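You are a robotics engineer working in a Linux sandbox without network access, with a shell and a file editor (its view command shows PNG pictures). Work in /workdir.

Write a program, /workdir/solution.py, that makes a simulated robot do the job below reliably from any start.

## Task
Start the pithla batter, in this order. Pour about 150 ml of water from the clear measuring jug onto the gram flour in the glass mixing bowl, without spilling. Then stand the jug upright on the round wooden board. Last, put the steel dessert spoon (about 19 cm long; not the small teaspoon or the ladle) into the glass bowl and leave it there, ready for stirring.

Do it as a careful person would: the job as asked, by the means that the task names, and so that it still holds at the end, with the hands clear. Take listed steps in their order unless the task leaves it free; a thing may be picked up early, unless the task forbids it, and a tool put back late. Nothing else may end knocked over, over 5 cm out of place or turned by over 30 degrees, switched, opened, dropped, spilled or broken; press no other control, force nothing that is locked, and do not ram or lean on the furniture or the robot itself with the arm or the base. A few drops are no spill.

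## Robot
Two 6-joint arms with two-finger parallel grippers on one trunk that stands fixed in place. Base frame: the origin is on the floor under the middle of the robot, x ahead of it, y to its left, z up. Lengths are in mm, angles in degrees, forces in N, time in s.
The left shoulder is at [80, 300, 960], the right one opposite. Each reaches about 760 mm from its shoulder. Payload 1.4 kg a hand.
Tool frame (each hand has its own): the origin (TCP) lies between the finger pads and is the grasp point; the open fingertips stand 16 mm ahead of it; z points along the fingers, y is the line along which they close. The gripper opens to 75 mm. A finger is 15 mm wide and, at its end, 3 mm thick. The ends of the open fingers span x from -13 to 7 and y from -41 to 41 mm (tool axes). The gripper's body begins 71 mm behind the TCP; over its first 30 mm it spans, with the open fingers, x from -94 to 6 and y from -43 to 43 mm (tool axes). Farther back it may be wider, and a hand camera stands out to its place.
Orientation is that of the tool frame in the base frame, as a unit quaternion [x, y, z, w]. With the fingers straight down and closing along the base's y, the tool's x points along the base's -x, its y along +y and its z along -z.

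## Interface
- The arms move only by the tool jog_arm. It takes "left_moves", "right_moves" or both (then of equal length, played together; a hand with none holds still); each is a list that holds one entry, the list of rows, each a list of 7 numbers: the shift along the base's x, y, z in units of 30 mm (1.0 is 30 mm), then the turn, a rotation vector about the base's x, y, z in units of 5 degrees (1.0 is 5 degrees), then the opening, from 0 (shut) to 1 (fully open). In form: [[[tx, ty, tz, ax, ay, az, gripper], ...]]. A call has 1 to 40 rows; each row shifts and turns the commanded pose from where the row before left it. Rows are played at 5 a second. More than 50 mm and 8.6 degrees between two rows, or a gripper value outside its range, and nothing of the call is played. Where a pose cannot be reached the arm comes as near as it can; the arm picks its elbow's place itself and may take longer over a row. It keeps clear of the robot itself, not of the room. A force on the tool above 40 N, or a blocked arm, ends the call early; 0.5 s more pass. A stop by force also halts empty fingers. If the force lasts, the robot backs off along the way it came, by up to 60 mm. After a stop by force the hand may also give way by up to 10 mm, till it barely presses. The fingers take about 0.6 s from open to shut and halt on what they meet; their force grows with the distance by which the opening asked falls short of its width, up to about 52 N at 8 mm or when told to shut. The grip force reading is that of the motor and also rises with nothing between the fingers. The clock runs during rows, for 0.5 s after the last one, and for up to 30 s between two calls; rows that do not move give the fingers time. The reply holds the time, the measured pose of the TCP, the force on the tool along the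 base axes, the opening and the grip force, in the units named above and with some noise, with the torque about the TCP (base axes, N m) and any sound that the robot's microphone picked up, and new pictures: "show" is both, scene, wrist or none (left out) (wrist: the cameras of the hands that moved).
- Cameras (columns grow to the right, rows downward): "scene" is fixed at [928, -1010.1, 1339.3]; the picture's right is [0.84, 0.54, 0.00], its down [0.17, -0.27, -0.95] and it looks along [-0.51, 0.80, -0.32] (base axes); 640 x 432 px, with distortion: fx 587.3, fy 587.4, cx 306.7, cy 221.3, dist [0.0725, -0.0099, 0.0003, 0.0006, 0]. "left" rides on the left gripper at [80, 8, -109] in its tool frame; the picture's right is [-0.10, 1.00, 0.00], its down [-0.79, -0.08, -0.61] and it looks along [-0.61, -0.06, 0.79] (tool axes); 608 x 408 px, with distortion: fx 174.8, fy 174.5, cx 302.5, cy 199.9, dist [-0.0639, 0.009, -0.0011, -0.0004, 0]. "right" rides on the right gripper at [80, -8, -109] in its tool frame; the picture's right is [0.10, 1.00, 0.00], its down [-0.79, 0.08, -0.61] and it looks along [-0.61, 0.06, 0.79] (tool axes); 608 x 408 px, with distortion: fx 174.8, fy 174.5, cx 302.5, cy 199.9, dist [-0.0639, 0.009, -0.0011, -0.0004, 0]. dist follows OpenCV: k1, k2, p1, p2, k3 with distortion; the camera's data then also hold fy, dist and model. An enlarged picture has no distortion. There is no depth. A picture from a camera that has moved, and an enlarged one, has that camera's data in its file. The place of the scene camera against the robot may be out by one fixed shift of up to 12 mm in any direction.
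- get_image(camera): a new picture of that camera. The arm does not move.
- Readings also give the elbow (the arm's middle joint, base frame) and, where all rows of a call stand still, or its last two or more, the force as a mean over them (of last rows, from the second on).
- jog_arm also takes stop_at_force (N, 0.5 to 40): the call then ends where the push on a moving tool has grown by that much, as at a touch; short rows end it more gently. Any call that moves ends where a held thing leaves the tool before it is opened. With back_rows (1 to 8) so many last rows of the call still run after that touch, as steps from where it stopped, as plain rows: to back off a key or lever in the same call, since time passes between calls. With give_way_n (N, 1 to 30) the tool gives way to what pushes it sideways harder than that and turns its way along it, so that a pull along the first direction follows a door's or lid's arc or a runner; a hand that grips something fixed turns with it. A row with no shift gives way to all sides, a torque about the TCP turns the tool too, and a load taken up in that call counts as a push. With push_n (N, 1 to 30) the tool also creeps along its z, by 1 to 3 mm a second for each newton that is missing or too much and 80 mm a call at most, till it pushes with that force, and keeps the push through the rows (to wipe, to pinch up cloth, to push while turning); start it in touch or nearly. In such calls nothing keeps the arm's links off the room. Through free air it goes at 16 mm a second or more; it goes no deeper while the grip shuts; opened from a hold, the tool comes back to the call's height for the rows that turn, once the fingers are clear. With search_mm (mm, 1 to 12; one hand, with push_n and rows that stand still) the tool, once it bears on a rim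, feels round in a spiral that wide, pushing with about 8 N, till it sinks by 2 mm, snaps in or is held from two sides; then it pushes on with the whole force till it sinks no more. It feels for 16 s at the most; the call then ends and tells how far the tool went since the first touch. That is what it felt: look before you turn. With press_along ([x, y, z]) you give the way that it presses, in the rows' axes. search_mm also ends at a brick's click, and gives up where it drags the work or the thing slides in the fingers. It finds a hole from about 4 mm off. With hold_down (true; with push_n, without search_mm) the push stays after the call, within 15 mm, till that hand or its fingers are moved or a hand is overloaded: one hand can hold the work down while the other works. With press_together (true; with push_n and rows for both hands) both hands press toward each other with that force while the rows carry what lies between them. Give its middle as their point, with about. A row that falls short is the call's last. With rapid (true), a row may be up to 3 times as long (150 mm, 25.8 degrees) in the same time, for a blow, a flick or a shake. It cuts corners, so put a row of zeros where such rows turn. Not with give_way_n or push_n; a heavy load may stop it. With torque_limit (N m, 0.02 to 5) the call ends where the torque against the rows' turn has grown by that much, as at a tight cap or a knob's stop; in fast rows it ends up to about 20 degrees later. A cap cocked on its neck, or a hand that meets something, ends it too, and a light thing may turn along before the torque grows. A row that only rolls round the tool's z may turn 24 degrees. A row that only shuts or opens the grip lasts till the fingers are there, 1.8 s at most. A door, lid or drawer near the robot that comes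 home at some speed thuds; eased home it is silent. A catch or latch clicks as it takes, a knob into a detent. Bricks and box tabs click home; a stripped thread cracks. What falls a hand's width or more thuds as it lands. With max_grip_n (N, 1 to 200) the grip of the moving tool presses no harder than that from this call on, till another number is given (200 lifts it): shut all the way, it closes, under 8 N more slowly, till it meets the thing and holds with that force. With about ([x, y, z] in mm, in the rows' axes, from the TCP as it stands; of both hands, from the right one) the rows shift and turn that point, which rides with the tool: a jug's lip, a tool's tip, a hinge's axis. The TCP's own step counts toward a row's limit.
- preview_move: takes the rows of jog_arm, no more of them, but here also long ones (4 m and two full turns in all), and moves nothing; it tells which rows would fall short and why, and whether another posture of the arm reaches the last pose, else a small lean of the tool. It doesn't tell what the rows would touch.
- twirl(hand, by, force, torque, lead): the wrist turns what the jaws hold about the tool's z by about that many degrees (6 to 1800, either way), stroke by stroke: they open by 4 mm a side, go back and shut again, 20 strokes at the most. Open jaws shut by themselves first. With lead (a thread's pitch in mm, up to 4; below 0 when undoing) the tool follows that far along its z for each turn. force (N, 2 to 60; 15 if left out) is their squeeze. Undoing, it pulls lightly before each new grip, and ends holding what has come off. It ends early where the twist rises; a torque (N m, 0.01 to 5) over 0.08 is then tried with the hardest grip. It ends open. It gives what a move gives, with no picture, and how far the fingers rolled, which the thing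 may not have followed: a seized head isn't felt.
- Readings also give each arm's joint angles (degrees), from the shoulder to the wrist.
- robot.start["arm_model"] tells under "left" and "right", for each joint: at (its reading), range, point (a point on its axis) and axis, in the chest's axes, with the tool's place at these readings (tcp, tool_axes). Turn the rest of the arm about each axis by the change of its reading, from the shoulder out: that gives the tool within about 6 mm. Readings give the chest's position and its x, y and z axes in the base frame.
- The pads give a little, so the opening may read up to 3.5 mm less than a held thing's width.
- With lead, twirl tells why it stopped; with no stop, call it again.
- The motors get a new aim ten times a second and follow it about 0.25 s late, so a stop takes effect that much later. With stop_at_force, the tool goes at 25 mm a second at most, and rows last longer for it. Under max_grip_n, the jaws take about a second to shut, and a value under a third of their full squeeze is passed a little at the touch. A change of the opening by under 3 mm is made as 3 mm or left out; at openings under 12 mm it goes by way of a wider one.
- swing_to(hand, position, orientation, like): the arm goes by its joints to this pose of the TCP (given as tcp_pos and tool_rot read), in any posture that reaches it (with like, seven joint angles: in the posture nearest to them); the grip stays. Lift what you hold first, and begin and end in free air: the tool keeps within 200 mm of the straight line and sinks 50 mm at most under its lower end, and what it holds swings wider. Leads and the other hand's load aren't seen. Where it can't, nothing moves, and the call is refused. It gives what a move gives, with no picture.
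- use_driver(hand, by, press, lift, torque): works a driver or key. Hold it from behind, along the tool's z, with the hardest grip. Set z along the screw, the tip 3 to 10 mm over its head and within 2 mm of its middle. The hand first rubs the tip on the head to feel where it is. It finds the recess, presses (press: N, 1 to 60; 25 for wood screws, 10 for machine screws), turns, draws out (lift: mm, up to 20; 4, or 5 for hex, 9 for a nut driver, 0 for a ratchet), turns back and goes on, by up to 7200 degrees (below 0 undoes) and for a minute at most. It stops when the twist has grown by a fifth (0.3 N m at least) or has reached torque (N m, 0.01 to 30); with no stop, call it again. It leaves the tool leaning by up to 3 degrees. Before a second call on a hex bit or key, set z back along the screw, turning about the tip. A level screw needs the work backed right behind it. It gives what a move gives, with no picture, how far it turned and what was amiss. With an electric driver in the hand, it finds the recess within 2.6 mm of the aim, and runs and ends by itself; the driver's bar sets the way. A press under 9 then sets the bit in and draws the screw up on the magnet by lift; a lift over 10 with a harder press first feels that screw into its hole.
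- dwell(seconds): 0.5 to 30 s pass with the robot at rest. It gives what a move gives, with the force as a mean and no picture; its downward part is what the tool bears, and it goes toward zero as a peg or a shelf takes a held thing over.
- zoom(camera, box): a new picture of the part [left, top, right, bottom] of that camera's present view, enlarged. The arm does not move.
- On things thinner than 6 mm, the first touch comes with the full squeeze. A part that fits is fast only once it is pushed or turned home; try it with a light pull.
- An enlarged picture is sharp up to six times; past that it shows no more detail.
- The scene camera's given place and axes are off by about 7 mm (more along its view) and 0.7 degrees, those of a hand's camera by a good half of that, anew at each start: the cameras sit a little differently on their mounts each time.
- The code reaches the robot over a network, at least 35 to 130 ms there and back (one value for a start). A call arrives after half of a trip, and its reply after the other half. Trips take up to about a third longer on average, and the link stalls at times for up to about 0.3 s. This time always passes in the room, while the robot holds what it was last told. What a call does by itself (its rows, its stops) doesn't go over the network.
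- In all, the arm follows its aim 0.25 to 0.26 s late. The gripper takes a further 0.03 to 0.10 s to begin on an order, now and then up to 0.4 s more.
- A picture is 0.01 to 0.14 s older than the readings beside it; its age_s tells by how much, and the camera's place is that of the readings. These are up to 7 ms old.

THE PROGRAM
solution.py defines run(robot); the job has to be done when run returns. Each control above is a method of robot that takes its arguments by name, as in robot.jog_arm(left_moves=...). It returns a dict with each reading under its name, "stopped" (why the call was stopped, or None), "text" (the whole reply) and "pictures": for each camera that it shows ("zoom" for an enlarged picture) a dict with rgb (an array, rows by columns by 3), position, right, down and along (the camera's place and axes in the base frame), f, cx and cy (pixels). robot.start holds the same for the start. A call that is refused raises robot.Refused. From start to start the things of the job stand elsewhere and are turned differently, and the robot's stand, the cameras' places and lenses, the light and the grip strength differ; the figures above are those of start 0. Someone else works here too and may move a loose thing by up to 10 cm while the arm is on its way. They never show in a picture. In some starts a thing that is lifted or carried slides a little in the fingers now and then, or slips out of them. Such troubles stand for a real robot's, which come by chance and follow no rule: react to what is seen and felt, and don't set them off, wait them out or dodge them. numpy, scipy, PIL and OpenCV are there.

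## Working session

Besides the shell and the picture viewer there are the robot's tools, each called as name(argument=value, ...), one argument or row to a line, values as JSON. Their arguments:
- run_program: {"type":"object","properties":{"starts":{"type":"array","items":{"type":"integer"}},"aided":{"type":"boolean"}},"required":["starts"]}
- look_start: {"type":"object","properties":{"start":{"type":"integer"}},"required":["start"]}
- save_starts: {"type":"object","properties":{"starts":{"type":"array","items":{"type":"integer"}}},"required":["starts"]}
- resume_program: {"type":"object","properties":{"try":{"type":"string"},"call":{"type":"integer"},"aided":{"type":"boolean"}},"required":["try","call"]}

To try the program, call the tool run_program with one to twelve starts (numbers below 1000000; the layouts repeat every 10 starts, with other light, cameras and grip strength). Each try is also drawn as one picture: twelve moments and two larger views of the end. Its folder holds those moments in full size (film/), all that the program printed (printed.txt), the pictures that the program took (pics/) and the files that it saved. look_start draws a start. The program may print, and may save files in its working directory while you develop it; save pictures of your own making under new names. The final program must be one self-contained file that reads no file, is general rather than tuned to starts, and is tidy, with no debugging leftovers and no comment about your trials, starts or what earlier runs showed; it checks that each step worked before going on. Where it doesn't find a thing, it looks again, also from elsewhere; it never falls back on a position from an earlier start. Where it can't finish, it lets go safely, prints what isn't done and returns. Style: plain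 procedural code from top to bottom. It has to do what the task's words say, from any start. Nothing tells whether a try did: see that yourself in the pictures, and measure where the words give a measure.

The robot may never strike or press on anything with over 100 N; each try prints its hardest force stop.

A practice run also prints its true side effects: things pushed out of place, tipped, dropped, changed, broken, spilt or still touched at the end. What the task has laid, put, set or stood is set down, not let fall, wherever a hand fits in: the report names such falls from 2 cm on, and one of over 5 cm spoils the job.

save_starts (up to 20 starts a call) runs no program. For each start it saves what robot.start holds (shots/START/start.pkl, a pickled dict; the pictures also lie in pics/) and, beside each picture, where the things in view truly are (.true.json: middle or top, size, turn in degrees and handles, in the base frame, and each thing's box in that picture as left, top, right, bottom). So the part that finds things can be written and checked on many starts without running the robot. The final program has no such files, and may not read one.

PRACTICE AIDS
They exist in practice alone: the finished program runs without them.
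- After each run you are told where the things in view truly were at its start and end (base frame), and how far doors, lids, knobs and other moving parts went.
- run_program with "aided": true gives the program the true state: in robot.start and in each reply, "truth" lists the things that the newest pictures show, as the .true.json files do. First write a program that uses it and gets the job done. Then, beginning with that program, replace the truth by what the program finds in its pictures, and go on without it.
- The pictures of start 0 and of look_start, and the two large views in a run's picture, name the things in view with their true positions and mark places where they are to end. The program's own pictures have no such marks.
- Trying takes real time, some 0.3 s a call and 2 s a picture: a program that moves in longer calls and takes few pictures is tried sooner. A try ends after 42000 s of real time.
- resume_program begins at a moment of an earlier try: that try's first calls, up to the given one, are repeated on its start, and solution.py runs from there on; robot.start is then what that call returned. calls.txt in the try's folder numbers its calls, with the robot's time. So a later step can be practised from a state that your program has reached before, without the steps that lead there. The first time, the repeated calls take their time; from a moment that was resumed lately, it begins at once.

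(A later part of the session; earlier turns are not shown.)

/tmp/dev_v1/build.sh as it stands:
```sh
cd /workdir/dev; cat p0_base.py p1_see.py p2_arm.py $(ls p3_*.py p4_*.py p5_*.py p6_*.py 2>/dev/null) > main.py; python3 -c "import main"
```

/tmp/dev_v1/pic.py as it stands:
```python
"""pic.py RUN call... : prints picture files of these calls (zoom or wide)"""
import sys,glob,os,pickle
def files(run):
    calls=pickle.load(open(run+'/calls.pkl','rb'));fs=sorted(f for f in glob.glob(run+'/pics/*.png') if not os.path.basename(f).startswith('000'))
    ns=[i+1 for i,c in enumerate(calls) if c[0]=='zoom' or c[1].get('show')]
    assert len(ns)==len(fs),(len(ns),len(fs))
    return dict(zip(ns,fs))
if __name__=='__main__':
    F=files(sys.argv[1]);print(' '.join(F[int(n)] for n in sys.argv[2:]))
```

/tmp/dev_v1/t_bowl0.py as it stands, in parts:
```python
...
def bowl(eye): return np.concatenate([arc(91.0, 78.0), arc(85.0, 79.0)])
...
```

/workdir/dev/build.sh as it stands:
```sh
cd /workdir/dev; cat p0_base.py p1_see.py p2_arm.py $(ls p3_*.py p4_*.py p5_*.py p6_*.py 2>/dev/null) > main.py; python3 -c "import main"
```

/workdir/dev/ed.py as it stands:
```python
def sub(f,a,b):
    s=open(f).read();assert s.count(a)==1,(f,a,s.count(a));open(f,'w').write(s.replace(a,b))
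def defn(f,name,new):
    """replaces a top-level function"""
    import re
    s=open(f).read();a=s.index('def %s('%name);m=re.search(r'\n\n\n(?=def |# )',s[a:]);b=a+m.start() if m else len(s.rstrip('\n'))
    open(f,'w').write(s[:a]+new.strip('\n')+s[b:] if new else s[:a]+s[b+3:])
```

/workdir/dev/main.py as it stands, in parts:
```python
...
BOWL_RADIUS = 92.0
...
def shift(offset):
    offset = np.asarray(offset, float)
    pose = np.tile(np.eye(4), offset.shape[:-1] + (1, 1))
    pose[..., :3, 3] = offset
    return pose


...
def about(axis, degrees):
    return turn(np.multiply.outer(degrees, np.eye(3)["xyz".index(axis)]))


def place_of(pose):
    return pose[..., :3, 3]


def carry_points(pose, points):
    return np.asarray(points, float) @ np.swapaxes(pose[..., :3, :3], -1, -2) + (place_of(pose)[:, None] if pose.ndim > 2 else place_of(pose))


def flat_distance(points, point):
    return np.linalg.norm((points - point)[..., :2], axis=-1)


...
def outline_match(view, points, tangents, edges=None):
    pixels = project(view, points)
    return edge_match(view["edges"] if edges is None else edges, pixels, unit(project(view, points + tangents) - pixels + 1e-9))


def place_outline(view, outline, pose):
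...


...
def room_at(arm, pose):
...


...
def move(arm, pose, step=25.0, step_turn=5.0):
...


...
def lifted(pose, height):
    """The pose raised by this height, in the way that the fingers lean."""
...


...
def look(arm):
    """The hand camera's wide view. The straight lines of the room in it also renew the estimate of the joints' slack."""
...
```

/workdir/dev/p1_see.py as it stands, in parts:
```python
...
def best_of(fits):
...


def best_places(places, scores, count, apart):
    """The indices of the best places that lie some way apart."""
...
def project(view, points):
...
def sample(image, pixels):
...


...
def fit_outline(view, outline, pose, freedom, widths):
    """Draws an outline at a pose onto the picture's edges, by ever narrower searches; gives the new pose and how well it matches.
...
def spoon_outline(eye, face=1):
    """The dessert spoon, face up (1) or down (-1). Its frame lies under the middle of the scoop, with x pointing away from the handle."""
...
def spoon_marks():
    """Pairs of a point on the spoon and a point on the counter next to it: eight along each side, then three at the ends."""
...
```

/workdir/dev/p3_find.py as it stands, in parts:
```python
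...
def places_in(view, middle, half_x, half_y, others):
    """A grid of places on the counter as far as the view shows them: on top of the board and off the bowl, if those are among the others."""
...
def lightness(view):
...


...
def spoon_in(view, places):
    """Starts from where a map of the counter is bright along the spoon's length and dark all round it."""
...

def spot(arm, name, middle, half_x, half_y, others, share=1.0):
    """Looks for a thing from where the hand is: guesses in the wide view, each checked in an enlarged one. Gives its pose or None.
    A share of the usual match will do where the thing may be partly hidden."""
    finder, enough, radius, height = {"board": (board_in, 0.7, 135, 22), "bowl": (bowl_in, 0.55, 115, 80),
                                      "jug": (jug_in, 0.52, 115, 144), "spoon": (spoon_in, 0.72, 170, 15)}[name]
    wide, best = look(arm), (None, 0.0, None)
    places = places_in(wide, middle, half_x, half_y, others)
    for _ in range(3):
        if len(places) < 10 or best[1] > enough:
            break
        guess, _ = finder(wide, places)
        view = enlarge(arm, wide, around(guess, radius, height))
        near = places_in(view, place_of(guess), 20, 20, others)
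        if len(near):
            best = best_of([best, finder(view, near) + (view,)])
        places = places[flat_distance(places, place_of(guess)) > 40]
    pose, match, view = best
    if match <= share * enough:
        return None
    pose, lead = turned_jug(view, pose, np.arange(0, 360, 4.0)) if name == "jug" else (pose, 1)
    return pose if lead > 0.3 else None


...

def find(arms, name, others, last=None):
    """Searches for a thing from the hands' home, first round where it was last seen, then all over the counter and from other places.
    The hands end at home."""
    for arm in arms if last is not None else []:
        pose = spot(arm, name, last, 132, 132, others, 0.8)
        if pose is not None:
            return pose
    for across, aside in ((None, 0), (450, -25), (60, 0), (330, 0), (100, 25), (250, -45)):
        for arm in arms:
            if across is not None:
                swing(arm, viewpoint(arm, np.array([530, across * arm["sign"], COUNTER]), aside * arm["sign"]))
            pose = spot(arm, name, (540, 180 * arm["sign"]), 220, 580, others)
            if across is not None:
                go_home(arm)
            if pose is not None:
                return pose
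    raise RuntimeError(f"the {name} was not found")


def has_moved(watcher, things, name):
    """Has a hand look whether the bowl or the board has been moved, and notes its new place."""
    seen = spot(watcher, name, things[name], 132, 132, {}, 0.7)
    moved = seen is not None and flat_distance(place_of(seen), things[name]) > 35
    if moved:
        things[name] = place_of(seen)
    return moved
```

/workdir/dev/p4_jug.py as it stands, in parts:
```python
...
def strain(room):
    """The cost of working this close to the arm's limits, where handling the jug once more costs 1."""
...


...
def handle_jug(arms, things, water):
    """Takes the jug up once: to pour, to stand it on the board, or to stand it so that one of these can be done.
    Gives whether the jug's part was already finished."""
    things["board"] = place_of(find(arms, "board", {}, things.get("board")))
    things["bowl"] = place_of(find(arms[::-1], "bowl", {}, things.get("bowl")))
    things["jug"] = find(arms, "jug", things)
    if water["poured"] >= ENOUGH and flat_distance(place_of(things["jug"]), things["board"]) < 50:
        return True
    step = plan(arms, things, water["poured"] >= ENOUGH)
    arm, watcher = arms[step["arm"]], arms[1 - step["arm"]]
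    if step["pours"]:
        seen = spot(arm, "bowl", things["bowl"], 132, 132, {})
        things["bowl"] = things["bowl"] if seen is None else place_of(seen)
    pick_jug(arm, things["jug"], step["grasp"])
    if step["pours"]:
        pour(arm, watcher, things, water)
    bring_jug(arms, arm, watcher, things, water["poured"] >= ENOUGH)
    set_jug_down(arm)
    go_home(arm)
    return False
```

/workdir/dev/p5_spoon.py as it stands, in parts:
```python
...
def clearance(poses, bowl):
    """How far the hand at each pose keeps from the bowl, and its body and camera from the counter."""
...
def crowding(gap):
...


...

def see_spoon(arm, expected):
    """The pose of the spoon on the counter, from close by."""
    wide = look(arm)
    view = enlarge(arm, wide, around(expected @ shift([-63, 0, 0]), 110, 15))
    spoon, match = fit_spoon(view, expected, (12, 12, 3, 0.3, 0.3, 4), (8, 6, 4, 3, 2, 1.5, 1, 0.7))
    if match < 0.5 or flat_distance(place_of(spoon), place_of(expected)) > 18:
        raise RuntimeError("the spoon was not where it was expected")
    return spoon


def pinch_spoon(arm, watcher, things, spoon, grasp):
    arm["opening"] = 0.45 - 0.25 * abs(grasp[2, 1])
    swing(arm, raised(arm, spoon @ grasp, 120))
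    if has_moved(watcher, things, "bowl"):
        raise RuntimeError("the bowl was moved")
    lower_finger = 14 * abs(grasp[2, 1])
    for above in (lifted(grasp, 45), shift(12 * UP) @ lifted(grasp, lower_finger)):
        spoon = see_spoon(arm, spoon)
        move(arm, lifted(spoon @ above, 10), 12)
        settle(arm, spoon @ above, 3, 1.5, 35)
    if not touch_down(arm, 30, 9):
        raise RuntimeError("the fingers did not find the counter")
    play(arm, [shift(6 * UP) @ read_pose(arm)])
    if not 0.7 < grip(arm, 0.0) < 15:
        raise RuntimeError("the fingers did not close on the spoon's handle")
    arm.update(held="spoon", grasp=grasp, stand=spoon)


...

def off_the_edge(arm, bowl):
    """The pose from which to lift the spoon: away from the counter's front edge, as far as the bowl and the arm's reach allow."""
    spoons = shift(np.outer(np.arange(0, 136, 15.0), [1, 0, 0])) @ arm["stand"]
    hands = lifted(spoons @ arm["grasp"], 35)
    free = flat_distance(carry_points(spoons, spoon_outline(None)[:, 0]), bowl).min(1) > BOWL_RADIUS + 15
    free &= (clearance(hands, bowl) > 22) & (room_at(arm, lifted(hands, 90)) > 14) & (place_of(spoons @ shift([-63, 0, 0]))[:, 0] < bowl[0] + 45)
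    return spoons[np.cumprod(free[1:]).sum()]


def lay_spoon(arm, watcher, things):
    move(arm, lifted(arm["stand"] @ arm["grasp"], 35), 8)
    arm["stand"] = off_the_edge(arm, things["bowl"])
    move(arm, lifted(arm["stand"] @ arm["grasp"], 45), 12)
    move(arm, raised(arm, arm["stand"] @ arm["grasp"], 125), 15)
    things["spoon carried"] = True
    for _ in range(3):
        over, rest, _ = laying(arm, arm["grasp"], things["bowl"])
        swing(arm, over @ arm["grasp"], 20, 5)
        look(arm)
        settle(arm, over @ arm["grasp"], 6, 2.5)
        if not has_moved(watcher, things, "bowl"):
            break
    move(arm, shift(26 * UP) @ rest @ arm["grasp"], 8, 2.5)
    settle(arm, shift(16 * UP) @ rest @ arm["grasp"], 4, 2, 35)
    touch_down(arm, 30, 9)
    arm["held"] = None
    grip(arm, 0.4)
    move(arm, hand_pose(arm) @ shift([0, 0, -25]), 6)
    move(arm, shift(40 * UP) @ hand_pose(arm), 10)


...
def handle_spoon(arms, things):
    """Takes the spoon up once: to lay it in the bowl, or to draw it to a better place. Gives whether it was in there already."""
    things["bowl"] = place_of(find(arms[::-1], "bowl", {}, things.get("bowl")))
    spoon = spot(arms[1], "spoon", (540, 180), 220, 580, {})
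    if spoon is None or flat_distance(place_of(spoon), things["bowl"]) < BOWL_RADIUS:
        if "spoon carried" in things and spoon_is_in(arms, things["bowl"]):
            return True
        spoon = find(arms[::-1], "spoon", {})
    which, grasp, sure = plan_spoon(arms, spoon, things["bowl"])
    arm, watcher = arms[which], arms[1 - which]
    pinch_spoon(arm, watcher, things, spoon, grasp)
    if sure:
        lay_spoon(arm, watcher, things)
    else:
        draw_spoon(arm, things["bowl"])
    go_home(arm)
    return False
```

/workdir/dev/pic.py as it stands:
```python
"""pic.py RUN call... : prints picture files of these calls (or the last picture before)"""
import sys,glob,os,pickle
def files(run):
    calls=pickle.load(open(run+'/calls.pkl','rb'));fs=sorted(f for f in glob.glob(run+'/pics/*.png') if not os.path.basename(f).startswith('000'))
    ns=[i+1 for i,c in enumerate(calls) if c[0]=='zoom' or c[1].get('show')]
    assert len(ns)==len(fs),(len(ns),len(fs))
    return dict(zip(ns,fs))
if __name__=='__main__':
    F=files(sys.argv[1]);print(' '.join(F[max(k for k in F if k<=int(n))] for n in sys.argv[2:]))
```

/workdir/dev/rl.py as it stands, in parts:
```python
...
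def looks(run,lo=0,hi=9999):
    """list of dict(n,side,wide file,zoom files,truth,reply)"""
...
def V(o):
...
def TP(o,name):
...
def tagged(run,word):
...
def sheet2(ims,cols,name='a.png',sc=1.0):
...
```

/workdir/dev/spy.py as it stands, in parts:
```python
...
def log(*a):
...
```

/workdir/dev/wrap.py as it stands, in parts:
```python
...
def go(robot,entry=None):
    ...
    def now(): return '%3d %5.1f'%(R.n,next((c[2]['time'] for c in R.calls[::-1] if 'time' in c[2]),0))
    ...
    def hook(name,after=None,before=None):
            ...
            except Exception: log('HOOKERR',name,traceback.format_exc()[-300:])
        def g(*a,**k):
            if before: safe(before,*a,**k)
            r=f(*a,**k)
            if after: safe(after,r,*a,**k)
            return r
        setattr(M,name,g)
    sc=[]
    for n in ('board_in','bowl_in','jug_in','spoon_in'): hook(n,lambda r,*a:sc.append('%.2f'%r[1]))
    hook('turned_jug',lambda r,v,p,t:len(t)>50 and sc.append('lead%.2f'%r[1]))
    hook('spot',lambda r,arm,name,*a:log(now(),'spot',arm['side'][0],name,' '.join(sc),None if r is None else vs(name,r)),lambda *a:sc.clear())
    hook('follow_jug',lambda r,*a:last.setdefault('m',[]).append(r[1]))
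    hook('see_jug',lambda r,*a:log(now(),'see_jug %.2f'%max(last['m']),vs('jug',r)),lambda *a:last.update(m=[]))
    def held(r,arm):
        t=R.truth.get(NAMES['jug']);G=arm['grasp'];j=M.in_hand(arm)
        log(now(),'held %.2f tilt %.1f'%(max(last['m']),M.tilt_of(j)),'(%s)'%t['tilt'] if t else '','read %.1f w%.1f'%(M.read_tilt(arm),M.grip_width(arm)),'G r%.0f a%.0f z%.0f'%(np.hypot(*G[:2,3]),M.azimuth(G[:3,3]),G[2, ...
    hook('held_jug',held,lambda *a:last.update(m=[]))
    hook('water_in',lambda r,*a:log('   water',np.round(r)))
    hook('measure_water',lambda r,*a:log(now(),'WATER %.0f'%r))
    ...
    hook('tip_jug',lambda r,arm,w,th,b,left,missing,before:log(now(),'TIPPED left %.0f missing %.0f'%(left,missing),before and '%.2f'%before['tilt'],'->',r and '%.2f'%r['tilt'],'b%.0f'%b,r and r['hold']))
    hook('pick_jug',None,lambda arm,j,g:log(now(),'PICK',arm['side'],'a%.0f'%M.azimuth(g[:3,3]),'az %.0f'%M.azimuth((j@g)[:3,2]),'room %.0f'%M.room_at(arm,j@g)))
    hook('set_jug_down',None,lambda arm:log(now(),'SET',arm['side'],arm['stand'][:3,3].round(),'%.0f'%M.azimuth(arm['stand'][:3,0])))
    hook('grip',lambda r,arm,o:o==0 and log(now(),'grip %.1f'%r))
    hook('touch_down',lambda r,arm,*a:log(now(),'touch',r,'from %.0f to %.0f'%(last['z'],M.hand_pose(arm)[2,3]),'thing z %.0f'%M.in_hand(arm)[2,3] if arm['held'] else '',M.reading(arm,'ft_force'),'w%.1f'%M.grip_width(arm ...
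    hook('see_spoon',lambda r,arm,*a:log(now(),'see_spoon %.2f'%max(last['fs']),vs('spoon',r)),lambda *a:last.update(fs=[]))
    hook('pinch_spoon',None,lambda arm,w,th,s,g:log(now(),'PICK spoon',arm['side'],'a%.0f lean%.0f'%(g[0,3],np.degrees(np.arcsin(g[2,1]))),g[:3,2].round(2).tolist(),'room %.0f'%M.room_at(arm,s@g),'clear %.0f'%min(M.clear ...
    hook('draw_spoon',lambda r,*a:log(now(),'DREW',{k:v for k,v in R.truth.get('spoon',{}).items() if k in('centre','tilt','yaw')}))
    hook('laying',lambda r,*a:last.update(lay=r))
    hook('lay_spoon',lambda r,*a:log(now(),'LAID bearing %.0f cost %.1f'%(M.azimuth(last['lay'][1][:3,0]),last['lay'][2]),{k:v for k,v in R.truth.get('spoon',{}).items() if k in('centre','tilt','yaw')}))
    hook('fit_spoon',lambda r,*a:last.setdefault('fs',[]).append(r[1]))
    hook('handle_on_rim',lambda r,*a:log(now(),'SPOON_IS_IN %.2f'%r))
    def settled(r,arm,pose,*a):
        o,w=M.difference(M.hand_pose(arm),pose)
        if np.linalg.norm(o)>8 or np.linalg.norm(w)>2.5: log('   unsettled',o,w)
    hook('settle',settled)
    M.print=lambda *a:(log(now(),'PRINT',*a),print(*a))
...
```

View /workdir/pics/a.png

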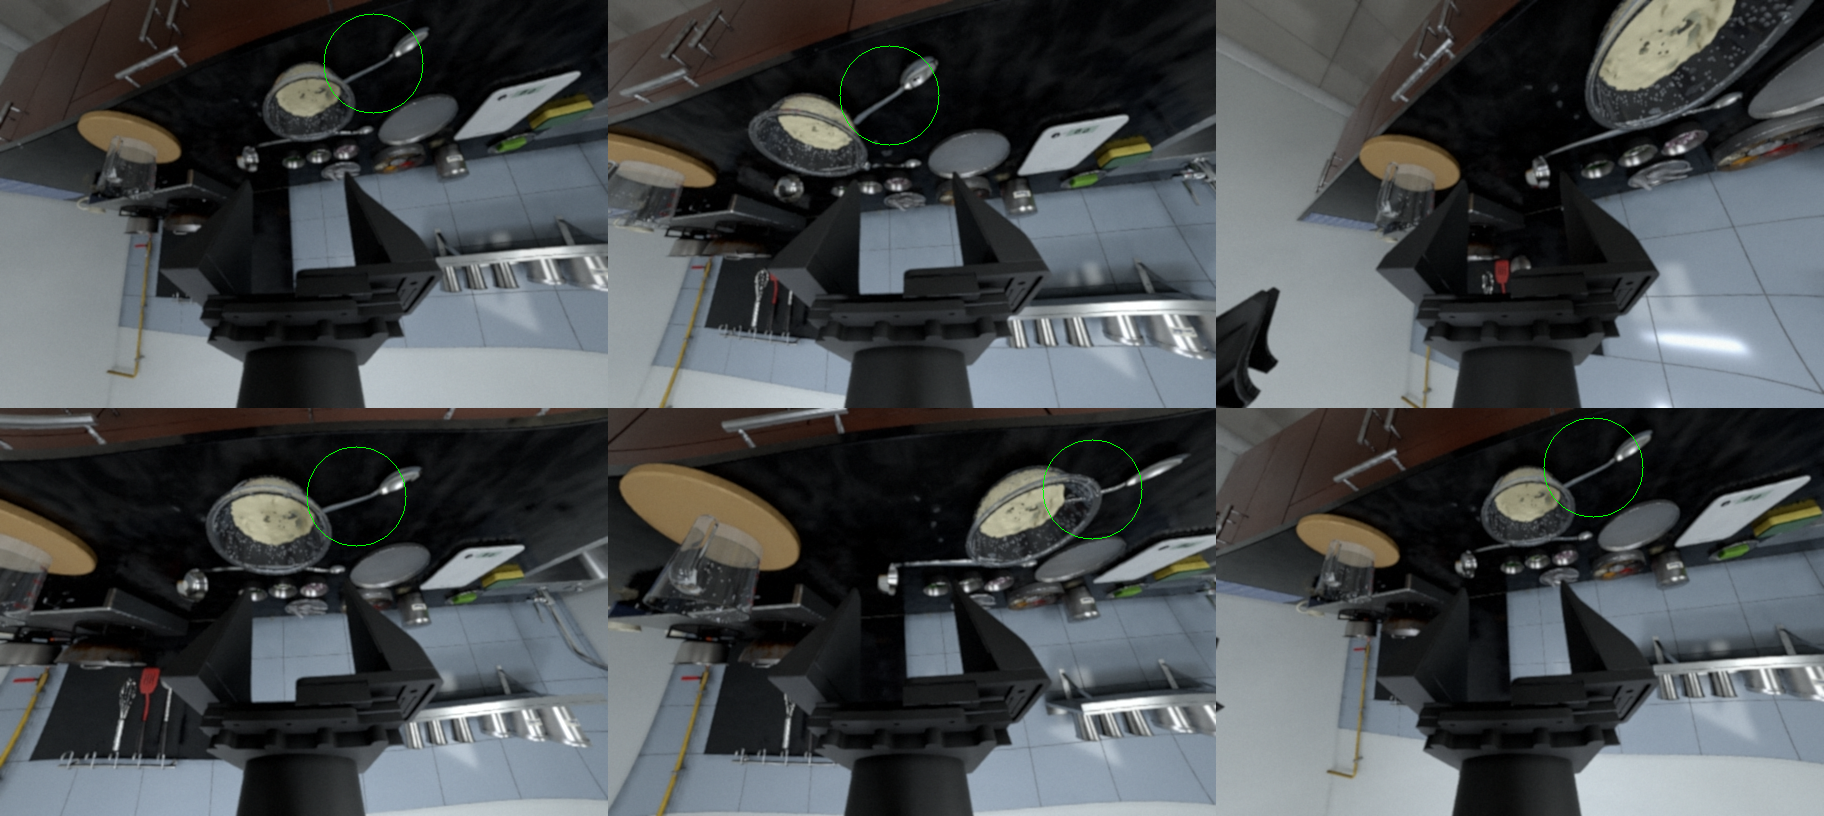

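```bash
cd /workdir/dev; sed -n 93,150p p1_see.py; python - <<'E'
from ed import *
defn('p3_find.py','fit_spoon','''def behind_bowl(view, bowl, points):
    """Which of these points on the counter the bowl hides from the camera."""
    rays = (view["eye"] - points) / (view["eye"] - points)[..., 2:]
    return np.any([flat_distance(points + height * rays, bowl) < radius for radius, height in ((58, 0), (72, 18), (78, 40), (98, 70))], 0)


def fit_spoon(view, pose, bowl, freedom, widths):
    """Fits the outline, face up or down, leaving out what the bowl hides if that is the smaller part."""
    shown = ~behind_bowl(view, bowl, carry_points(pose, spoon_outline(None)[:, 0]))
    shown |= shown.mean() < 0.55
    return best_of(fit_outline(view, lambda eye: spoon_outline(eye, face)[shown], pose, freedom, widths) for face in (1, -1))
''')
defn('p3_find.py','spoon_in','''def spoon_in(view, places, bowl):
    """Starts from where a map of the counter is bright along the spoon's length and dark all round it."""
    corner, turns, scores = places.min(0), about("z", np.arange(0, 360, 3.0)), []
    x, y = np.meshgrid(*(np.arange(-190, size + 191, 2.0) for size in np.ptp(places, axis=0)[:2]), indexing="ij")
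    ground = corner + np.dstack([x, y, np.full(x.shape, 10)])
    light = cv2.dilate(sample(np.log(lightness(view) + 10), project(view, ground)), np.ones((3, 3), np.uint8))
    light[behind_bowl(view, bowl, ground)] = np.nan
    rows, cols = np.array(x.shape) - 190
    for way in turns:
        marks = np.rint(spoon_marks() @ way[:2, :2].T / 2).astype(int) + 95
        pairs = np.array([[light[i:i + rows:2, j:j + cols:2] for i, j in pair] for pair in marks])
        bright = np.clip((pairs[:, 0] - pairs[:, 1]) / 0.6, 0, 1)
        hidden = np.isnan(bright)
        bright[hidden] = 0.85
        sides = np.minimum(bright[:8], bright[8:16])
        score = 0.45 * sides[:6].mean(0) + 0.2 * sides[6:].mean(0) + 0.25 * bright[16:18].min(0) + 0.1 * bright[18]
        scores.append(score * (hidden.sum(0) < 9))
    row, col, _ = np.rint((places - corner) / 4).astype(int).T
    scores, fits = np.array(scores)[:, row, col], []
    for k in best_places(places, scores.max(0), 4, 10):
        pose, match = fit_spoon(view, shift(places[k]) @ turns[scores[:, k].argmax()], bowl, (8, 8, 4, 5, 0.5, 4), (3, 2, 1.5, 1, 0.7))
        fits.append((pose, match * scores[:, k].max() ** 2))
    return best_of(fits)
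''')
sub('p3_find.py','''    finder, enough, radius, height = {"board": (board_in, 0.7, 135, 22), "bowl": (bowl_in, 0.55, 115, 80),
                                      "jug": (jug_in, 0.52, 115, 144), "spoon": (spoon_in, 0.72, 170, 15)}[name]
    wide, best = look(arm), (None, 0.0, None)
    places = places_in(wide, middle, half_x, half_y, others)
''','''    finder, enough, radius, height = {"board": (board_in, 0.7, 135, 22), "bowl": (bowl_in, 0.55, 115, 80), "jug": (jug_in, 0.52, 115, 144),
                                      "spoon": (lambda view, places: spoon_in(view, places, things["bowl"]), 0.72, 170, 15)}[name]
    wide, best, others = look(arm), (None, 0.0, None), things if name == "jug" else {}
    places = places_in(wide, middle, half_x, half_y, others)
''')
sub('p3_find.py','def spot(arm, name, middle, half_x, half_y, others, share=1.0):','def spot(arm, things, name, middle, half_x, half_y, share=1.0):')
sub('p3_find.py','def find(arms, name, others, last=None):','def find(arms, things, name, last=None):')
sub('p3_find.py','spot(arm, name, last, 132, 132, others, 0.8)','spot(arm, things, name, last, 132, 132, 0.8)')
sub('p3_find.py','spot(arm, name, (540, 180 * arm["sign"]), 220, 580, others)','spot(arm, things, name, (540, 180 * arm["sign"]), 220, 580)')
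sub('p3_find.py','spot(watcher, name, things[name], 132, 132, {}, 0.7)','spot(watcher, things, name, things[name], 132, 132, 0.7)')
sub('p4_jug.py','find(arms, "board", {}, things.get("board"))','find(arms, things, "board", things.get("board"))')
sub('p4_jug.py','find(arms[::-1], "bowl", {}, things.get("bowl"))','find(arms[::-1], things, "bowl", things.get("bowl"))')
sub('p4_jug.py','find(arms, "jug", things)','find(arms, things, "jug")')
sub('p4_jug.py','spot(arm, "bowl", things["bowl"], 132, 132, {})','spot(arm, things, "bowl", things["bowl"], 132, 132)')
sub('p5_spoon.py','find(arms[::-1], "bowl", {}, things.get("bowl"))','find(arms[::-1], things, "bowl", things.get("bowl"))')
sub('p5_spoon.py','spot(arms[1], "spoon", (540, 180), 220, 580, {})','spot(arms[1], things, "spoon", (540, 180), 220, 580)')
sub('p5_spoon.py','find(arms[::-1], "spoon", {})','find(arms[::-1], things, "spoon")')
sub('p5_spoon.py','def see_spoon(arm, expected):','def see_spoon(arm, expected, bowl):')
sub('p5_spoon.py','fit_spoon(view, expected, (12','fit_spoon(view, expected, bowl, (12')
sub('p5_spoon.py','see_spoon(arm, spoon)','see_spoon(arm, spoon, things["bowl"])')
sub('p5_spoon.py','''    if spoon is None or flat_distance(place_of(spoon), things["bowl"]) < BOWL_RADIUS:''','''    if spoon is None:''')
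defn('p5_spoon.py','off_the_edge','''def lifting_place(arm, bowl):
    """Where to slide the spoon before it is lifted: out from under the bowl's rim, and in from the counter's front edge."""
    offsets = np.array(list(itertools.product(np.arange(-60, 136, 15.0), np.arange(-90, 91, 15.0), [0])))
    ways = shift(np.linspace(0, 1, 6)[:, None, None] * offsets) @ arm["stand"]
    outlines = np.array([carry_points(spoons, spoon_outline(None)[:, 0]) for spoons in ways])
    gaps_to_bowl = flat_distance(outlines, bowl).min(2) - BOWL_RADIUS, np.array([clearance(lifted(spoons @ arm["grasp"], 15), bowl) for spoons in ways])
    costs = sum(crowding(gap[-1]) + 40 * (gap.min(0) < np.minimum(gap[0], 22) - 2) for gap in gaps_to_bowl)
    costs += strain(np.minimum(room_at(arm, ways[-1] @ arm["grasp"]), room_at(arm, lifted(ways[-1] @ arm["grasp"], 90)) + 4))
    depth = outlines[-1, :, :, 0] - bowl[0]
    costs += (np.maximum(40 - depth.mean(1), 0) / 60) ** 2 + 10 * (depth.max(1) > 140) * (offsets[:, 0] > 0)
    return ways[-1, np.argmin(costs + np.linalg.norm(offsets, axis=1) / 200)]
''')
sub('p5_spoon.py','''    move(arm, lifted(arm["stand"] @ arm["grasp"], 35), 8)
    arm["stand"] = off_the_edge(arm, things["bowl"])
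    move(arm, lifted(arm["stand"] @ arm["grasp"], 45), 12)
''','''    move(arm, lifted(arm["stand"] @ arm["grasp"], 18), 6)
    arm["stand"] = lifting_place(arm, things["bowl"])
    move(arm, lifted(arm["stand"] @ arm["grasp"], 22), 10)
    move(arm, lifted(arm["stand"] @ arm["grasp"], 50), 10)
''')
sub('wrap.py',"hook('spot',lambda r,arm,name,*a:","hook('spot',lambda r,arm,th,name,*a:")
sub('wrap.py',"    hook('laying',","    hook('lifting_place',lambda r,arm,b:log(now(),'SLIDE spoon',(r-last['st'])[:2,3]),lambda arm,b:last.update(st=arm['stand']))\n    hook('laying',")
E
sh build.sh; head -5 tv.py
cat > t_sp3.py <<'E'
from rl import *
from multiprocessing import Pool
def one(o):
    v,Z=V(o);t=TP(o,'spoon');b=np.array([*o['truth']['glass mixing bowl']['centre'][:2],850.]);out=[]
    ts=o['truth']['spoon'];flat=ts['centre'][2]<865 and ts['centre'][2]>850
    p,m=spoon_in(v,places_in(v,(540,180),220,580,{}) if o['side']=='left' else places_in(v,(540,-180),220,580,{}),b)
    ok=lambda p:flat and flat_distance(place_of(p),place_of(t))<22
    out.append(('w',o['run'][-11:],o['n'],round(m,2),bool(ok(p)),flat))
    for z in Z:
        pl=places_in(z,(540,100),220,600,{})
        if len(pl)<10: continue
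        p,m=spoon_in(z,pl,b);out.append(('z',o['run'][-11:],o['n'],round(m,2),bool(ok(p)),flat,place_of(p).round().tolist()))
    return out
if __name__=='__main__':
    O=[]
    for r in sorted(sum((glob.glob('/workdir/runs/%s_start*'%k) for k in('015','016','017','021','023')),[])):
        try: O+=[o for w in('spot l spoon','spot r spoon') for o in tagged(r,w) if 'spoon' in o['truth'] and (o['n']<75 or '023' not in r)]
        except Exception as e: print(r,e)
    R=sum(Pool(8).map(one,O),[])
    print('true z',sorted(r[3] for r in R if r[0]=='z' and r[4]))
    print('false z',sorted([r[1:] for r in R if r[0]=='z' and not r[4]],key=lambda r:-r[2])[:12])
    print('wide misses',[r[1:4] for r in R if r[0]=='w' and r[5] and not r[4]])
    print('023',[r[2:5] for r in R if r[0]=='w' and '023' in r[1]])
E
nproc; time python t_sp3.py
```

```text
def sample(image, pixels):
    flat = pixels.reshape(-1, 2).astype(np.float32)
    padded = np.concatenate([flat, np.zeros((-len(flat) % 1024, 2), np.float32)]).reshape(-1, 1024, 2)
    values = cv2.remap(image, padded, None, cv2.INTER_LINEAR)
    return values.reshape((-1,) + image.shape[2:])[:len(flat)].reshape(pixels.shape[:-1] + image.shape[2:])


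def blurred(image, sigma):
    return cv2.GaussianBlur(image, (0, 0), sigma) if sigma > 0.3 else image


def edge_match(edges, pixels, along):
    """How well (-1 to 1) the picture's edges at these pixels run in the given directions."""
    found = sample(edges, pixels)
    return found[..., 0] * (along[..., 1] ** 2 - along[..., 0] ** 2) - 2 * found[..., 1] * along[..., 0] * along[..., 1]


def outline_match(view, points, tangents, edges=None):
    pixels = project(view, points)
    return edge_match(view["edges"] if edges is None else edges, pixels, unit(project(view, points + tangents) - pixels + 1e-9))


def place_outline(view, outline, pose):
    shape = outline((view["eye"] - place_of(pose)) @ pose[:3, :3])
    return carry_points(pose, shape[:, 0]), shape[:, 1] @ pose[:3, :3].T


def cloud_match(view, shape, poses, blur):
    """How well a shape matches the picture's edges, blurred by so many millimetres, at each of many poses."""
    edges = blurred(view["edges"], blur * pixels_per_mm(view, place_of(poses).mean(0)))
    return outline_match(view, carry_points(poses, shape[:, 0]), shape[:, 1] @ np.swapaxes(poses[:, :3, :3], 1, 2), edges).mean(1)


def fit_outline(view, outline, pose, freedom, widths):
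    """Draws an outline at a pose onto the picture's edges, by ever narrower searches; gives the new pose and how well it matches.
    Freedom is how far it may shift (mm) and turn (degrees) on each of its own axes."""
    spread, moved = np.array(freedom) + 1e-6, np.zeros(6)
    for width in widths:
        points, tangents = place_outline(view, outline, pose)
        centre = points.mean(0)
        pixels = project(view, points)
        along = unit(project(view, points + tangents) - pixels + 1e-9)
        normal = along[:, ::-1] * [-1, 1]
        frame = pose[:3, :3]
        pull = np.stack([((project(view, points + axis) - pixels) * normal).sum(1) for axis in frame.T], 1)
        slope = np.concatenate([pull, np.radians(np.cross((points - centre) @ frame, pull))], 1)
        sigma = max(width * pixels_per_mm(view, centre), 1.2)
        offsets = np.linspace(-3.5, 3.5, 43) * sigma
        profile = np.maximum(edge_match(view["edges"], pixels[:, None] + offsets[:, None] * normal[:, None], along[:, None]), 0) ** 3
        step = np.zeros(6)
        for _ in range(6):
            support = profile * np.exp(-0.5 * ((offsets - (slope @ step)[:, None]) / sigma) ** 2)
            total = support.sum(1) + 1e-9
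            weight = total / (total + 2.0) / sigma ** 2
            step = np.linalg.solve(slope.T @ (slope * weight[:, None]) + np.diag(spread ** -2),
                                   slope.T @ (weight * (support @ offsets) / total) - moved / spread ** 2)
        moved += step
        pose = shift(centre + frame @ step[:3]) @ turn(frame @ step[3:]) @ shift(-centre) @ pose
from main import *
from ds import *
import time,pickle,os
np.set_printoptions(precision=1,suppress=True,linewidth=190)
def views(d):
2
true z [np.float64(0.69), np.float64(0.71), np.float64(0.74), np.float64(0.74), np.float64(0.76), np.float64(0.76), np.float64(0.76), np.float64(0.77), np.float64(0.77), np.float64(0.77), np.float64(0.77), np.float64(0.79), np.float64(0.79), np.float64(0.79), np.float64(0.8), np.float64(0.8), np.float64(0.8), np.float64(0.81), np.float64(0.81), np.float64(0.82), np.float64(0.83), np.float64(0.83), np.float64(0.84), np.float64(0.84), np.float64(0.87), np.float64(0.87), np.float64(0.87), np.float64(0.87), np.float64(0.87), np.float64(0.87), np.float64(0.87), np.float64(0.87), np.float64(0.87), np.float64(0.88), np.float64(0.88), np.float64(0.88), np.float64(0.88), np.float64(0.88), np.float64(0.88), np.float64(0.88), np.float64(0.88), np.float64(0.88), np.float64(0.89), np.float64(0.89), np.float64(0.89), np.float64(0.89), np.float64(0.89), np.float64(0.89), np.float64(0.9), np.float64(0.9), np.float64(0.9), np.float64(0.9), np.float64(0.9), np.float64(0.9), np.float64(0.9), np.float64(0.9), np.float64(0.9), np.float64(0.9), np.float64(0.9), np.float64(0.9), np.float64(0.91), np.float64(0.91), np.float64(0.91), np.float64(0.91), np.float64(0.91), np.float64(0.91), np.float64(0.91), np.float64(0.92), np.float64(0.92), np.float64(0.92), np.float64(0.92), np.float64(0.92),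 np.float64(0.92), np.float64(0.92), np.float64(0.93), np.float64(0.93), np.float64(0.93), np.float64(0.93), np.float64(0.94), np.float64(0.95)]
false z [('021_start44', 755, np.float64(0.76), False, False, [638.0, 36.0, 850.0]), ('023_start43', 28, np.float64(0.76), False, True, [639.0, 231.0, 851.0]), ('023_start43', 28, np.float64(0.76), False, True, [639.0, 234.0, 852.0]), ('/015_start8', 229, np.float64(0.75), False, False, [688.0, -163.0, 851.0]), ('016_start18', 166, np.float64(0.75), False, False, [686.0, -160.0, 852.0]), ('021_start44', 673, np.float64(0.75), False, False, [640.0, 49.0, 850.0]), ('023_start43', 3, np.float64(0.74), False, True, [630.0, 201.0, 849.0]), ('021_start44', 427, np.float64(0.73), False, False, [637.0, 37.0, 851.0]), ('021_start44', 427, np.float64(0.73), False, False, [636.0, 36.0, 850.0]), ('023_start43', 28, np.float64(0.73), False, True, [640.0, 236.0, 851.0]), ('023_start43', 52, np.float64(0.73), False, True, [643.0, 238.0, 852.0]), ('021_start44', 300, np.float64(0.72), False, False, [643.0, 13.0, 848.0])]
wide misses [('023_start43', 7, np.float64(0.68)), ('023_start43', 28, np.float64(0.7)), ('023_start43', 40, np.float64(0.48)), ('023_start43', 52, np.float64(0.7)), ('023_start43', 11, np.float64(0.53)), ('023_start43', 22, np.float64(0.33)), ('023_start43', 34, np.float64(0.41)), ('023_start43', 46, np.float64(0.5)), ('023_start43', 58, np.float64(0.59)), ('023_start43', 70, np.float64(0.51))]
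023 [(3, np.float64(0.77), True), (7, np.float64(0.68), False), (16, np.float64(0.85), True), (28, np.float64(0.7), False), (40, np.float64(0.48), False), (52, np.float64(0.7), False), (64, np.float64(0.77), True), (11, np.float64(0.53), False), (22, np.float64(0.33), False), (34, np.float64(0.41), False), (46, np.float64(0.5), False), (58, np.float64(0.59), False), (70, np.float64(0.51), False)]
real	2m0.741s
user	3m50.123s
sys	0m5.798s
```

```bash
cd /workdir/dev; cat > t_sp4.py <<'E'
from rl import *
ims=[]
for run,n in (('021_start44',755),('023_start43',28),('015_start8',229),('016_start18',166),('023_start43',3),('023_start43',52)):
    o=looks('/workdir/runs/'+run,n,n)[0];v,Z=V(o);b=np.array([*o['truth']['glass mixing bowl']['centre'][:2],850.])
    p,m,z=max(((*spoon_in(z,places_in(z,(540,100),220,600,{}),b),z) for z in Z),key=lambda r:r[1])
    im=z['rgb'].copy();pts=carry_points(p,spoon_outline(None)[:,0]);h=behind_bowl(z,b,pts)
    for q,hh in zip(project(z,pts),h): cv2.circle(im,tuple(q.astype(int)),1,(255,0,0) if hh else (0,255,0),-1)
    ims.append(im);print(run,n,'%.2f'%m,'fit %.2f'%fit_spoon(z,p,b,(1,1,1,1,.5,1),(.7,))[1],'hidden %.2f'%h.mean(),(place_of(p)-b).round())
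sheet2(ims,3,'a.png',0.8)
E
python t_sp4.py
```

```text
021_start44 755 0.76 fit 0.86 hidden 0.33 [183. -56.   0.]
023_start43 28 0.76 fit 0.84 hidden 0.40 [158. -37.   2.]
015_start8 229 0.75 fit 0.83 hidden 0.43 [194. -98.   1.]
016_start18 166 0.75 fit 0.82 hidden 0.40 [193. -94.   2.]
023_start43 3 0.74 fit 0.52 hidden 0.52 [149. -70.  -1.]
023_start43 52 0.73 fit 0.80 hidden 0.29 [162. -33.   2.]
```

View /workdir/pics/a.png

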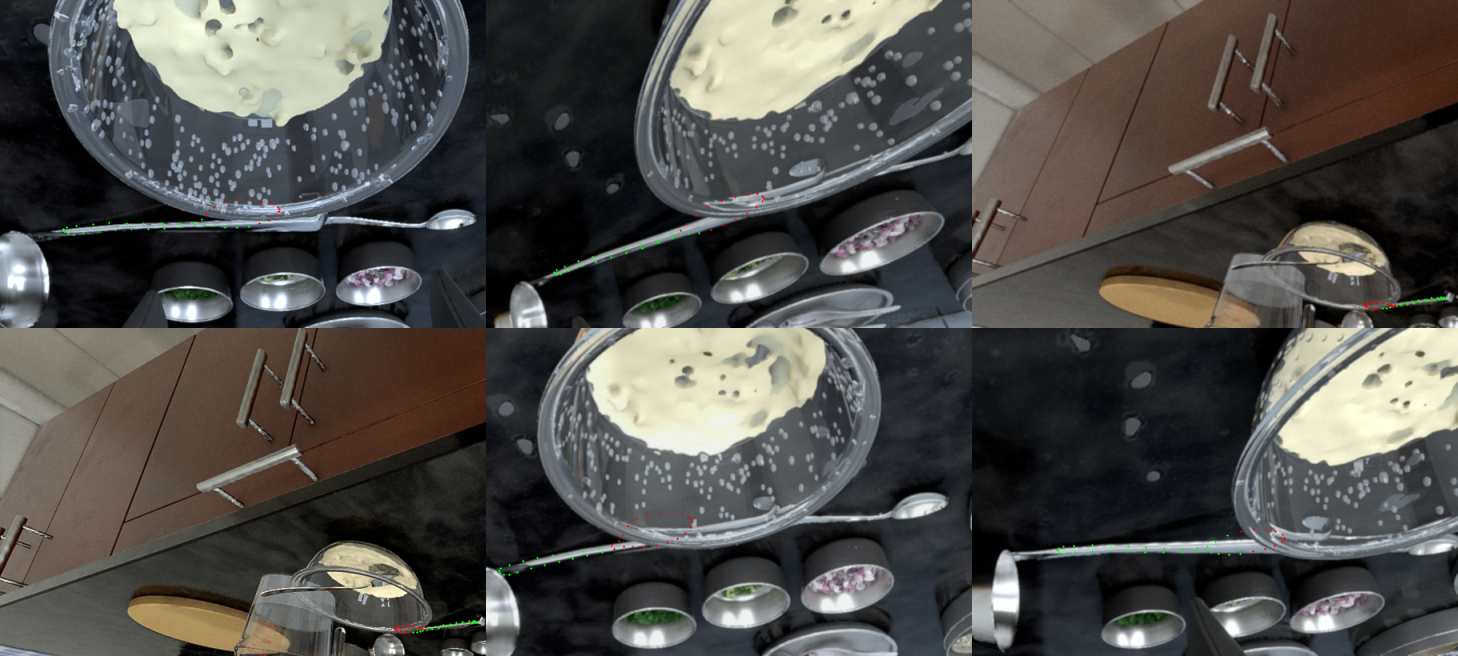

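```bash
cd /workdir/dev; python - <<'E'
from ed import *
sub('p3_find.py','''        bright[hidden] = 0.85
''','''        bright = np.where(hidden, np.where(spoon_marks()[:, 0, :1, None] < -30, 0.88, 0.45), bright)
''')
sub('p3_find.py','''    """Starts from where a map of the counter is bright along the spoon's length and dark all round it."""''','''    """Starts from where a map of the counter is bright along the spoon's length and dark all round it.
    The bowl may hide the handle's end; a hidden scoop counts against a match, since the ladle's handle looks much the same."""''')
sub('t_sp3.py',"round(m,2),bool(ok(p)),flat))","round(float(m),2),bool(ok(p)),flat))")
sub('t_sp3.py',"round(m,2),bool(ok(p)),flat,","round(float(m),2),bool(ok(p)),flat,")
sub('t_sp3.py',"if r[0]=='z' and r[4]))","if r[0]=='z' and r[4])[:14])")
sub('t_sp3.py',"[:12])","[:6])")
sub('t_sp3.py',"Pool(8)","Pool(2)")
E
sh build.sh; python t_sp3.py
```

```text
true z [0.64, 0.65, 0.65, 0.66, 0.67, 0.68, 0.69, 0.69, 0.7, 0.71, 0.71, 0.71, 0.74, 0.75]
false z [('017_start30', 422, 0.71, False, False, [713.0, 108.0, 853.0]), ('021_start40', 301, 0.71, False, False, [718.0, 107.0, 854.0]), ('021_start40', 301, 0.7, False, False, [723.0, 98.0, 851.0]), ('023_start43', 28, 0.7, False, True, [636.0, 108.0, 848.0]), ('017_start35', 334, 0.69, False, False, [683.0, 324.0, 850.0]), ('021_start40', 301, 0.69, False, False, [717.0, 108.0, 855.0])]
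wide misses [('015_start11', 84, 0.64), ('015_start11', 122, 0.5), ('015_start11', 187, 0.5), ('023_start43', 28, 0.69), ('023_start43', 52, 0.76), ('023_start43', 11, 0.53), ('023_start43', 22, 0.33), ('023_start43', 34, 0.41), ('023_start43', 46, 0.5), ('023_start43', 58, 0.59), ('023_start43', 70, 0.51)]
023 [(3, 0.79, True), (7, 0.79, True), (16, 0.86, True), (28, 0.69, False), (40, 0.74, True), (52, 0.76, False), (64, 0.79, True), (11, 0.53, False), (22, 0.33, False), (34, 0.41, False), (46, 0.5, False), (58, 0.59, False), (70, 0.51, False)]
```

resume_program(
  try="021_start43",
  call=421,
  aided=true,
)

```text
start 43: the program ran to its end; ended at 581 s after 98 calls; force stops 0; side effects: none; picture: runs/024_start43/film.png
truly, at the start (base frame, mm): measuring jug middle [458.0, 25.0, 922.0], turned 14.0 degrees; glass mixing bowl middle [481.0, 271.0, 890.0], turned 1.0 degrees; round rolling board middle [484.0, -246.0, 861.0], turned 82.0 degrees; spoon middle [476.0, 510.0, 859.0], turned 130.0 degrees; big burner knob middle [656.0, -390.0, 906.0], turned to 0.0 degrees (shut 0.0, open 170.0); teaspoon middle [677.0, 365.0, 857.0], turned 88.0 degrees; ladle middle [649.0, 150.0, 894.0], turned -86.0 degrees; chopped green chilli bowl middle [744.0, 255.0, 868.0], turned -90.0 degrees; chopped onion bowl middle [749.0, 350.0, 868.0], turned -90.0 degrees; pot cupboard drawer middle [670.0, -90.0, 726.0], slid to 0.0 (shut 0.0, open 575.0)
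truly, at the end (base frame, mm): measuring jug middle [478.0, -241.0, 944.0], turned 142.0 degrees; glass mixing bowl middle [481.0, 271.0, 890.0], turned 1.0 degrees; round rolling board middle [484.0, -246.0, 861.0], turned 82.0 degrees; spoon middle [516.0, 269.0, 907.0], turned -179.0 degrees; big burner knob middle [656.0, -390.0, 906.0], turned to 0.0 degrees (shut 0.0, open 170.0)
truly, parts that move: big burner knob turns from 0 (shut) to 170 (open) degrees: 0 at the start, 0 to 0 on the way, 0 at the end; pot cupboard drawer slides from 0 (shut) to 575 (open) mm: 0 at the start, 0 to 0 on the way, 0 at the end; kitchen scale tare button slides from 0 (shut) to 2 (open) mm: -0 at the start, -0 to -0 on the way, -0 at the end; top brown cabinet drawer slides from 0 (shut) to 575 (open) mm: 0 at the start, 0 to 0 on the way, 0 at the end; second brown cabinet drawer slides from 0 (shut) to 575 (open) mm: 0 at the start, 0 to 0 on the way, 0 at the end
RESULT True
```

```bash
cd /workdir/dev; cut -c1-130 ../runs/024_start43/log.txt; python - <<'E'
from ed import *
sub('p3_find.py','''    light[behind_bowl(view, bowl, ground)] = np.nan
    rows, cols = np.array(x.shape) - 190
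''','''    (rows, cols), maps = np.array(x.shape) - 190, np.array([light, behind_bowl(view, bowl, ground)])
''')
sub('p3_find.py','''        pairs = np.array([[light[i:i + rows:2, j:j + cols:2] for i, j in pair] for pair in marks])
        bright = np.clip((pairs[:, 0] - pairs[:, 1]) / 0.6, 0, 1)
        hidden = np.isnan(bright)
        bright = np.where(hidden, np.where(spoon_marks()[:, 0, :1, None] < -30, 0.88, 0.45), bright)
''','''        pairs = np.array([[maps[:, i:i + rows:2, j:j + cols:2] for i, j in pair] for pair in marks])
        hidden = pairs[:, :, 1].max(1)
        bright = np.clip((pairs[:, 0, 0] - pairs[:, 1, 0]) / 0.6, hidden * np.where(spoon_marks()[:, 0, :1, None] < -30, 0.88, 0.45), 1)
''')
sub('p3_find.py',"scores.append(score * (hidden.sum(0) < 9))","scores.append(score * (hidden.sum(0) < 10))")
E
sh build.sh; cat > t_sp3.py <<'E'
from rl import *
from multiprocessing import Pool
def one(o):
    v,Z=V(o);t=TP(o,'spoon');b=np.array([*o['truth']['glass mixing bowl']['centre'][:2],850.]);out=[]
    ts=o['truth']['spoon'];flat=ts['centre'][2]<865 and ts['centre'][2]>850
    ok=lambda p:flat and flat_distance(place_of(p),place_of(t))<22
    for z in Z:
        pl=places_in(z,(540,100),220,600,{})
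        if len(pl)<10: continue
        p,m=spoon_in(z,pl,b);S=spoon_outline(None)[:,0];h=behind_bowl(z,b,carry_points(p,S))
        ms=max((outline_match(z,*place_outline(z,lambda e:spoon_outline(e,f),p)) for f in(1,-1)),key=np.mean)
        out.append((o['run'][-11:],o['n'],round(float(m),2),bool(ok(p)),'scoop %.2f handle %.2f hid %.2f'%(ms[S[:,0]>-30].mean(),ms[(S[:,0]<-30)].mean(),h.mean()),(place_of(p)-b)[:2].round().tolist(),'far %.0f'%np.linalg.norm(z['eye']-place_of(p))))
    return out
if __name__=='__main__':
    O=[]
    for r in sorted(sum((glob.glob('/workdir/runs/%s_start*'%k) for k in('015','016','017','021','023','024')),[])):
        O+=[o for w in('spot l spoon','spot r spoon') for o in tagged(r,w) if 'spoon' in o['truth'] and (o['n']<75 or '023' not in r) and (o['n']<420 or '021_start44' not in r)]
    R=sum(Pool(2).map(one,O),[])
    for r in sorted([r for r in R if r[3]],key=lambda r:r[2])[:10]: print(*r)
    for r in sorted([r for r in R if not r[3]],key=lambda r:-r[2])[:10]: print(*r)
    print('true scoop',sorted(r[4][6:10] for r in R if r[3])[:12])
E
python t_sp3.py
```

```text
  2 471.8 spot l bowl 0.66 0.75 (471,271,856)0 d(-10,0)0
  4 474.7 spot l spoon 0.79 0.80 (431,468,849)118 d(-4,1)-1
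  4 474.7 PICK spoon left a-66 lean12 [-0.64, -0.16, -0.75] room 29 clear 17
  7 480.7 spot r bowl 0.57 0.65 (484,281,853)0 d(3,10)0
  9 482.1 see_spoon 0.56 (430,474,852)117 d(-6,7)-2
 14 487.1 see_spoon 0.68 (432,467,847)119 d(-3,0)-0
 23 495.5 touch True from 878 to 866  [0.2 2.3 6.4] w29.4
 25 498.0 grip 6.7
 36 509.1 touch True from 882 to 866 thing z 849 [1.  1.2 5.2] w6.2
 37 511.4 DREW {'centre': [472.0, 473.0, 859.0], 'yaw': 116.0, 'tilt': 17}
 38 511.4 MOVED spoon [472.0, 473.0, 859.0] [464.0, 469.0, 859.0]
  call 38 STOP None ['left hand out of reach, approached as far as the arm can: row 8 (row 8: joint 4 at its end (1 is at the shou
 41 517.3 spot l bowl 0.69 0.70 (472,271,856)-0 d(-9,-0)0
 43 518.5 spot l spoon 0.84 0.83 (433,524,854)113 d(-6,-2)-1
 43 518.5 PICK spoon left a-52 lean0 [-0.09, 0.0, -1.0] room 30 clear 20
 46 523.5 spot r bowl 0.55 0.65 (483,281,853)0 d(2,10)0
 48 524.8 see_spoon 0.89 (437,534,857)114 d(-2,8)0
 52 528.7 see_spoon 0.94 (438,533,854)114 d(-0,7)-0
 61 537.0 touch True from 882 to 869  [ 1.6 -0.2  6.9] w34.0
 63 539.5 grip 5.0
 64 540.9 SLIDE spoon [45.  0.]
 71 551.6 spot r bowl 0.59 0.65 (484,282,854)0 d(3,11)0
 83 563.8 touch True from 925 to 906 thing z 862 [0.  0.  4.7] w5.2
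 86 568.5 LAID bearing 180 cost 0.6 {'centre': [516.0, 269.0, 907.0], 'yaw': -179.0, 'tilt': 34}
 90 572.8 spot l bowl 0.68 0.63 (472,271,855)0 d(-9,0)0
 94 574.0 spot l spoon 0.48 0.52 0.43 0.34 0.42 0.42 None
 97 579.2 SPOON_IS_IN 0.63
 98 581.4 PRINT RESULT True
016_start11 38 0.69 True scoop 0.80 handle 0.71 hid 0.00 [97.0, 247.0] far 608
015_start11 187 0.71 True scoop 0.47 handle 0.90 hid 0.14 [90.0, 102.0] far 594
016_start11 33 0.71 True scoop 0.74 handle 0.71 hid 0.00 [96.0, 247.0] far 607
015_start11 84 0.73 True scoop 0.57 handle 0.93 hid 0.12 [84.0, 105.0] far 578
015_start11 122 0.73 True scoop 0.52 handle 0.93 hid 0.12 [84.0, 104.0] far 589
015_start11 154 0.73 True scoop 0.49 handle 0.93 hid 0.12 [85.0, 103.0] far 589
017_start33 250 0.74 True scoop 0.52 handle 0.90 hid 0.00 [-50.0, 290.0] far 488
015_start11 56 0.75 True scoop 0.65 handle 0.92 hid 0.10 [82.0, 109.0] far 581
015_start11 92 0.75 True scoop 0.48 handle 0.94 hid 0.12 [84.0, 103.0] far 581
023_start43 7 0.75 True scoop 0.74 handle 0.48 hid 0.24 [-49.0, 196.0] far 451
015_start11 187 0.79 False scoop 0.66 handle 0.86 hid 0.12 [107.0, 104.0] far 607
/015_start8 210 0.75 False scoop 0.52 handle 0.81 hid 0.38 [206.0, -9.0] far 519
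023_start43 28 0.74 False scoop 0.56 handle 0.79 hid 0.50 [159.0, -30.0] far 447
/015_start8 186 0.73 False scoop 0.74 handle 0.80 hid 0.00 [234.0, 73.0] far 550
017_start30 422 0.71 False scoop 0.55 handle 0.83 hid 0.00 [247.0, 62.0] far 657
021_start40 301 0.71 False scoop 0.57 handle 0.81 hid 0.00 [253.0, 58.0] far 655
021_start44 403 0.71 False scoop 0.77 handle 0.66 hid 0.07 [218.0, 117.0] far 472
021_start45 384 0.71 False scoop 0.65 handle 0.83 hid 0.00 [217.0, 23.0] far 597
021_start40 301 0.7 False scoop 0.64 handle 0.75 hid 0.00 [258.0, 49.0] far 663
023_start43 52 0.7 False scoop 0.23 handle 0.80 hid 0.31 [164.0, -26.0] far 497
true scoop ['0.47', '0.47', '0.48', '0.49', '0.52', '0.52', '0.57', '0.63', '0.65', '0.67', '0.73', '0.74']
```

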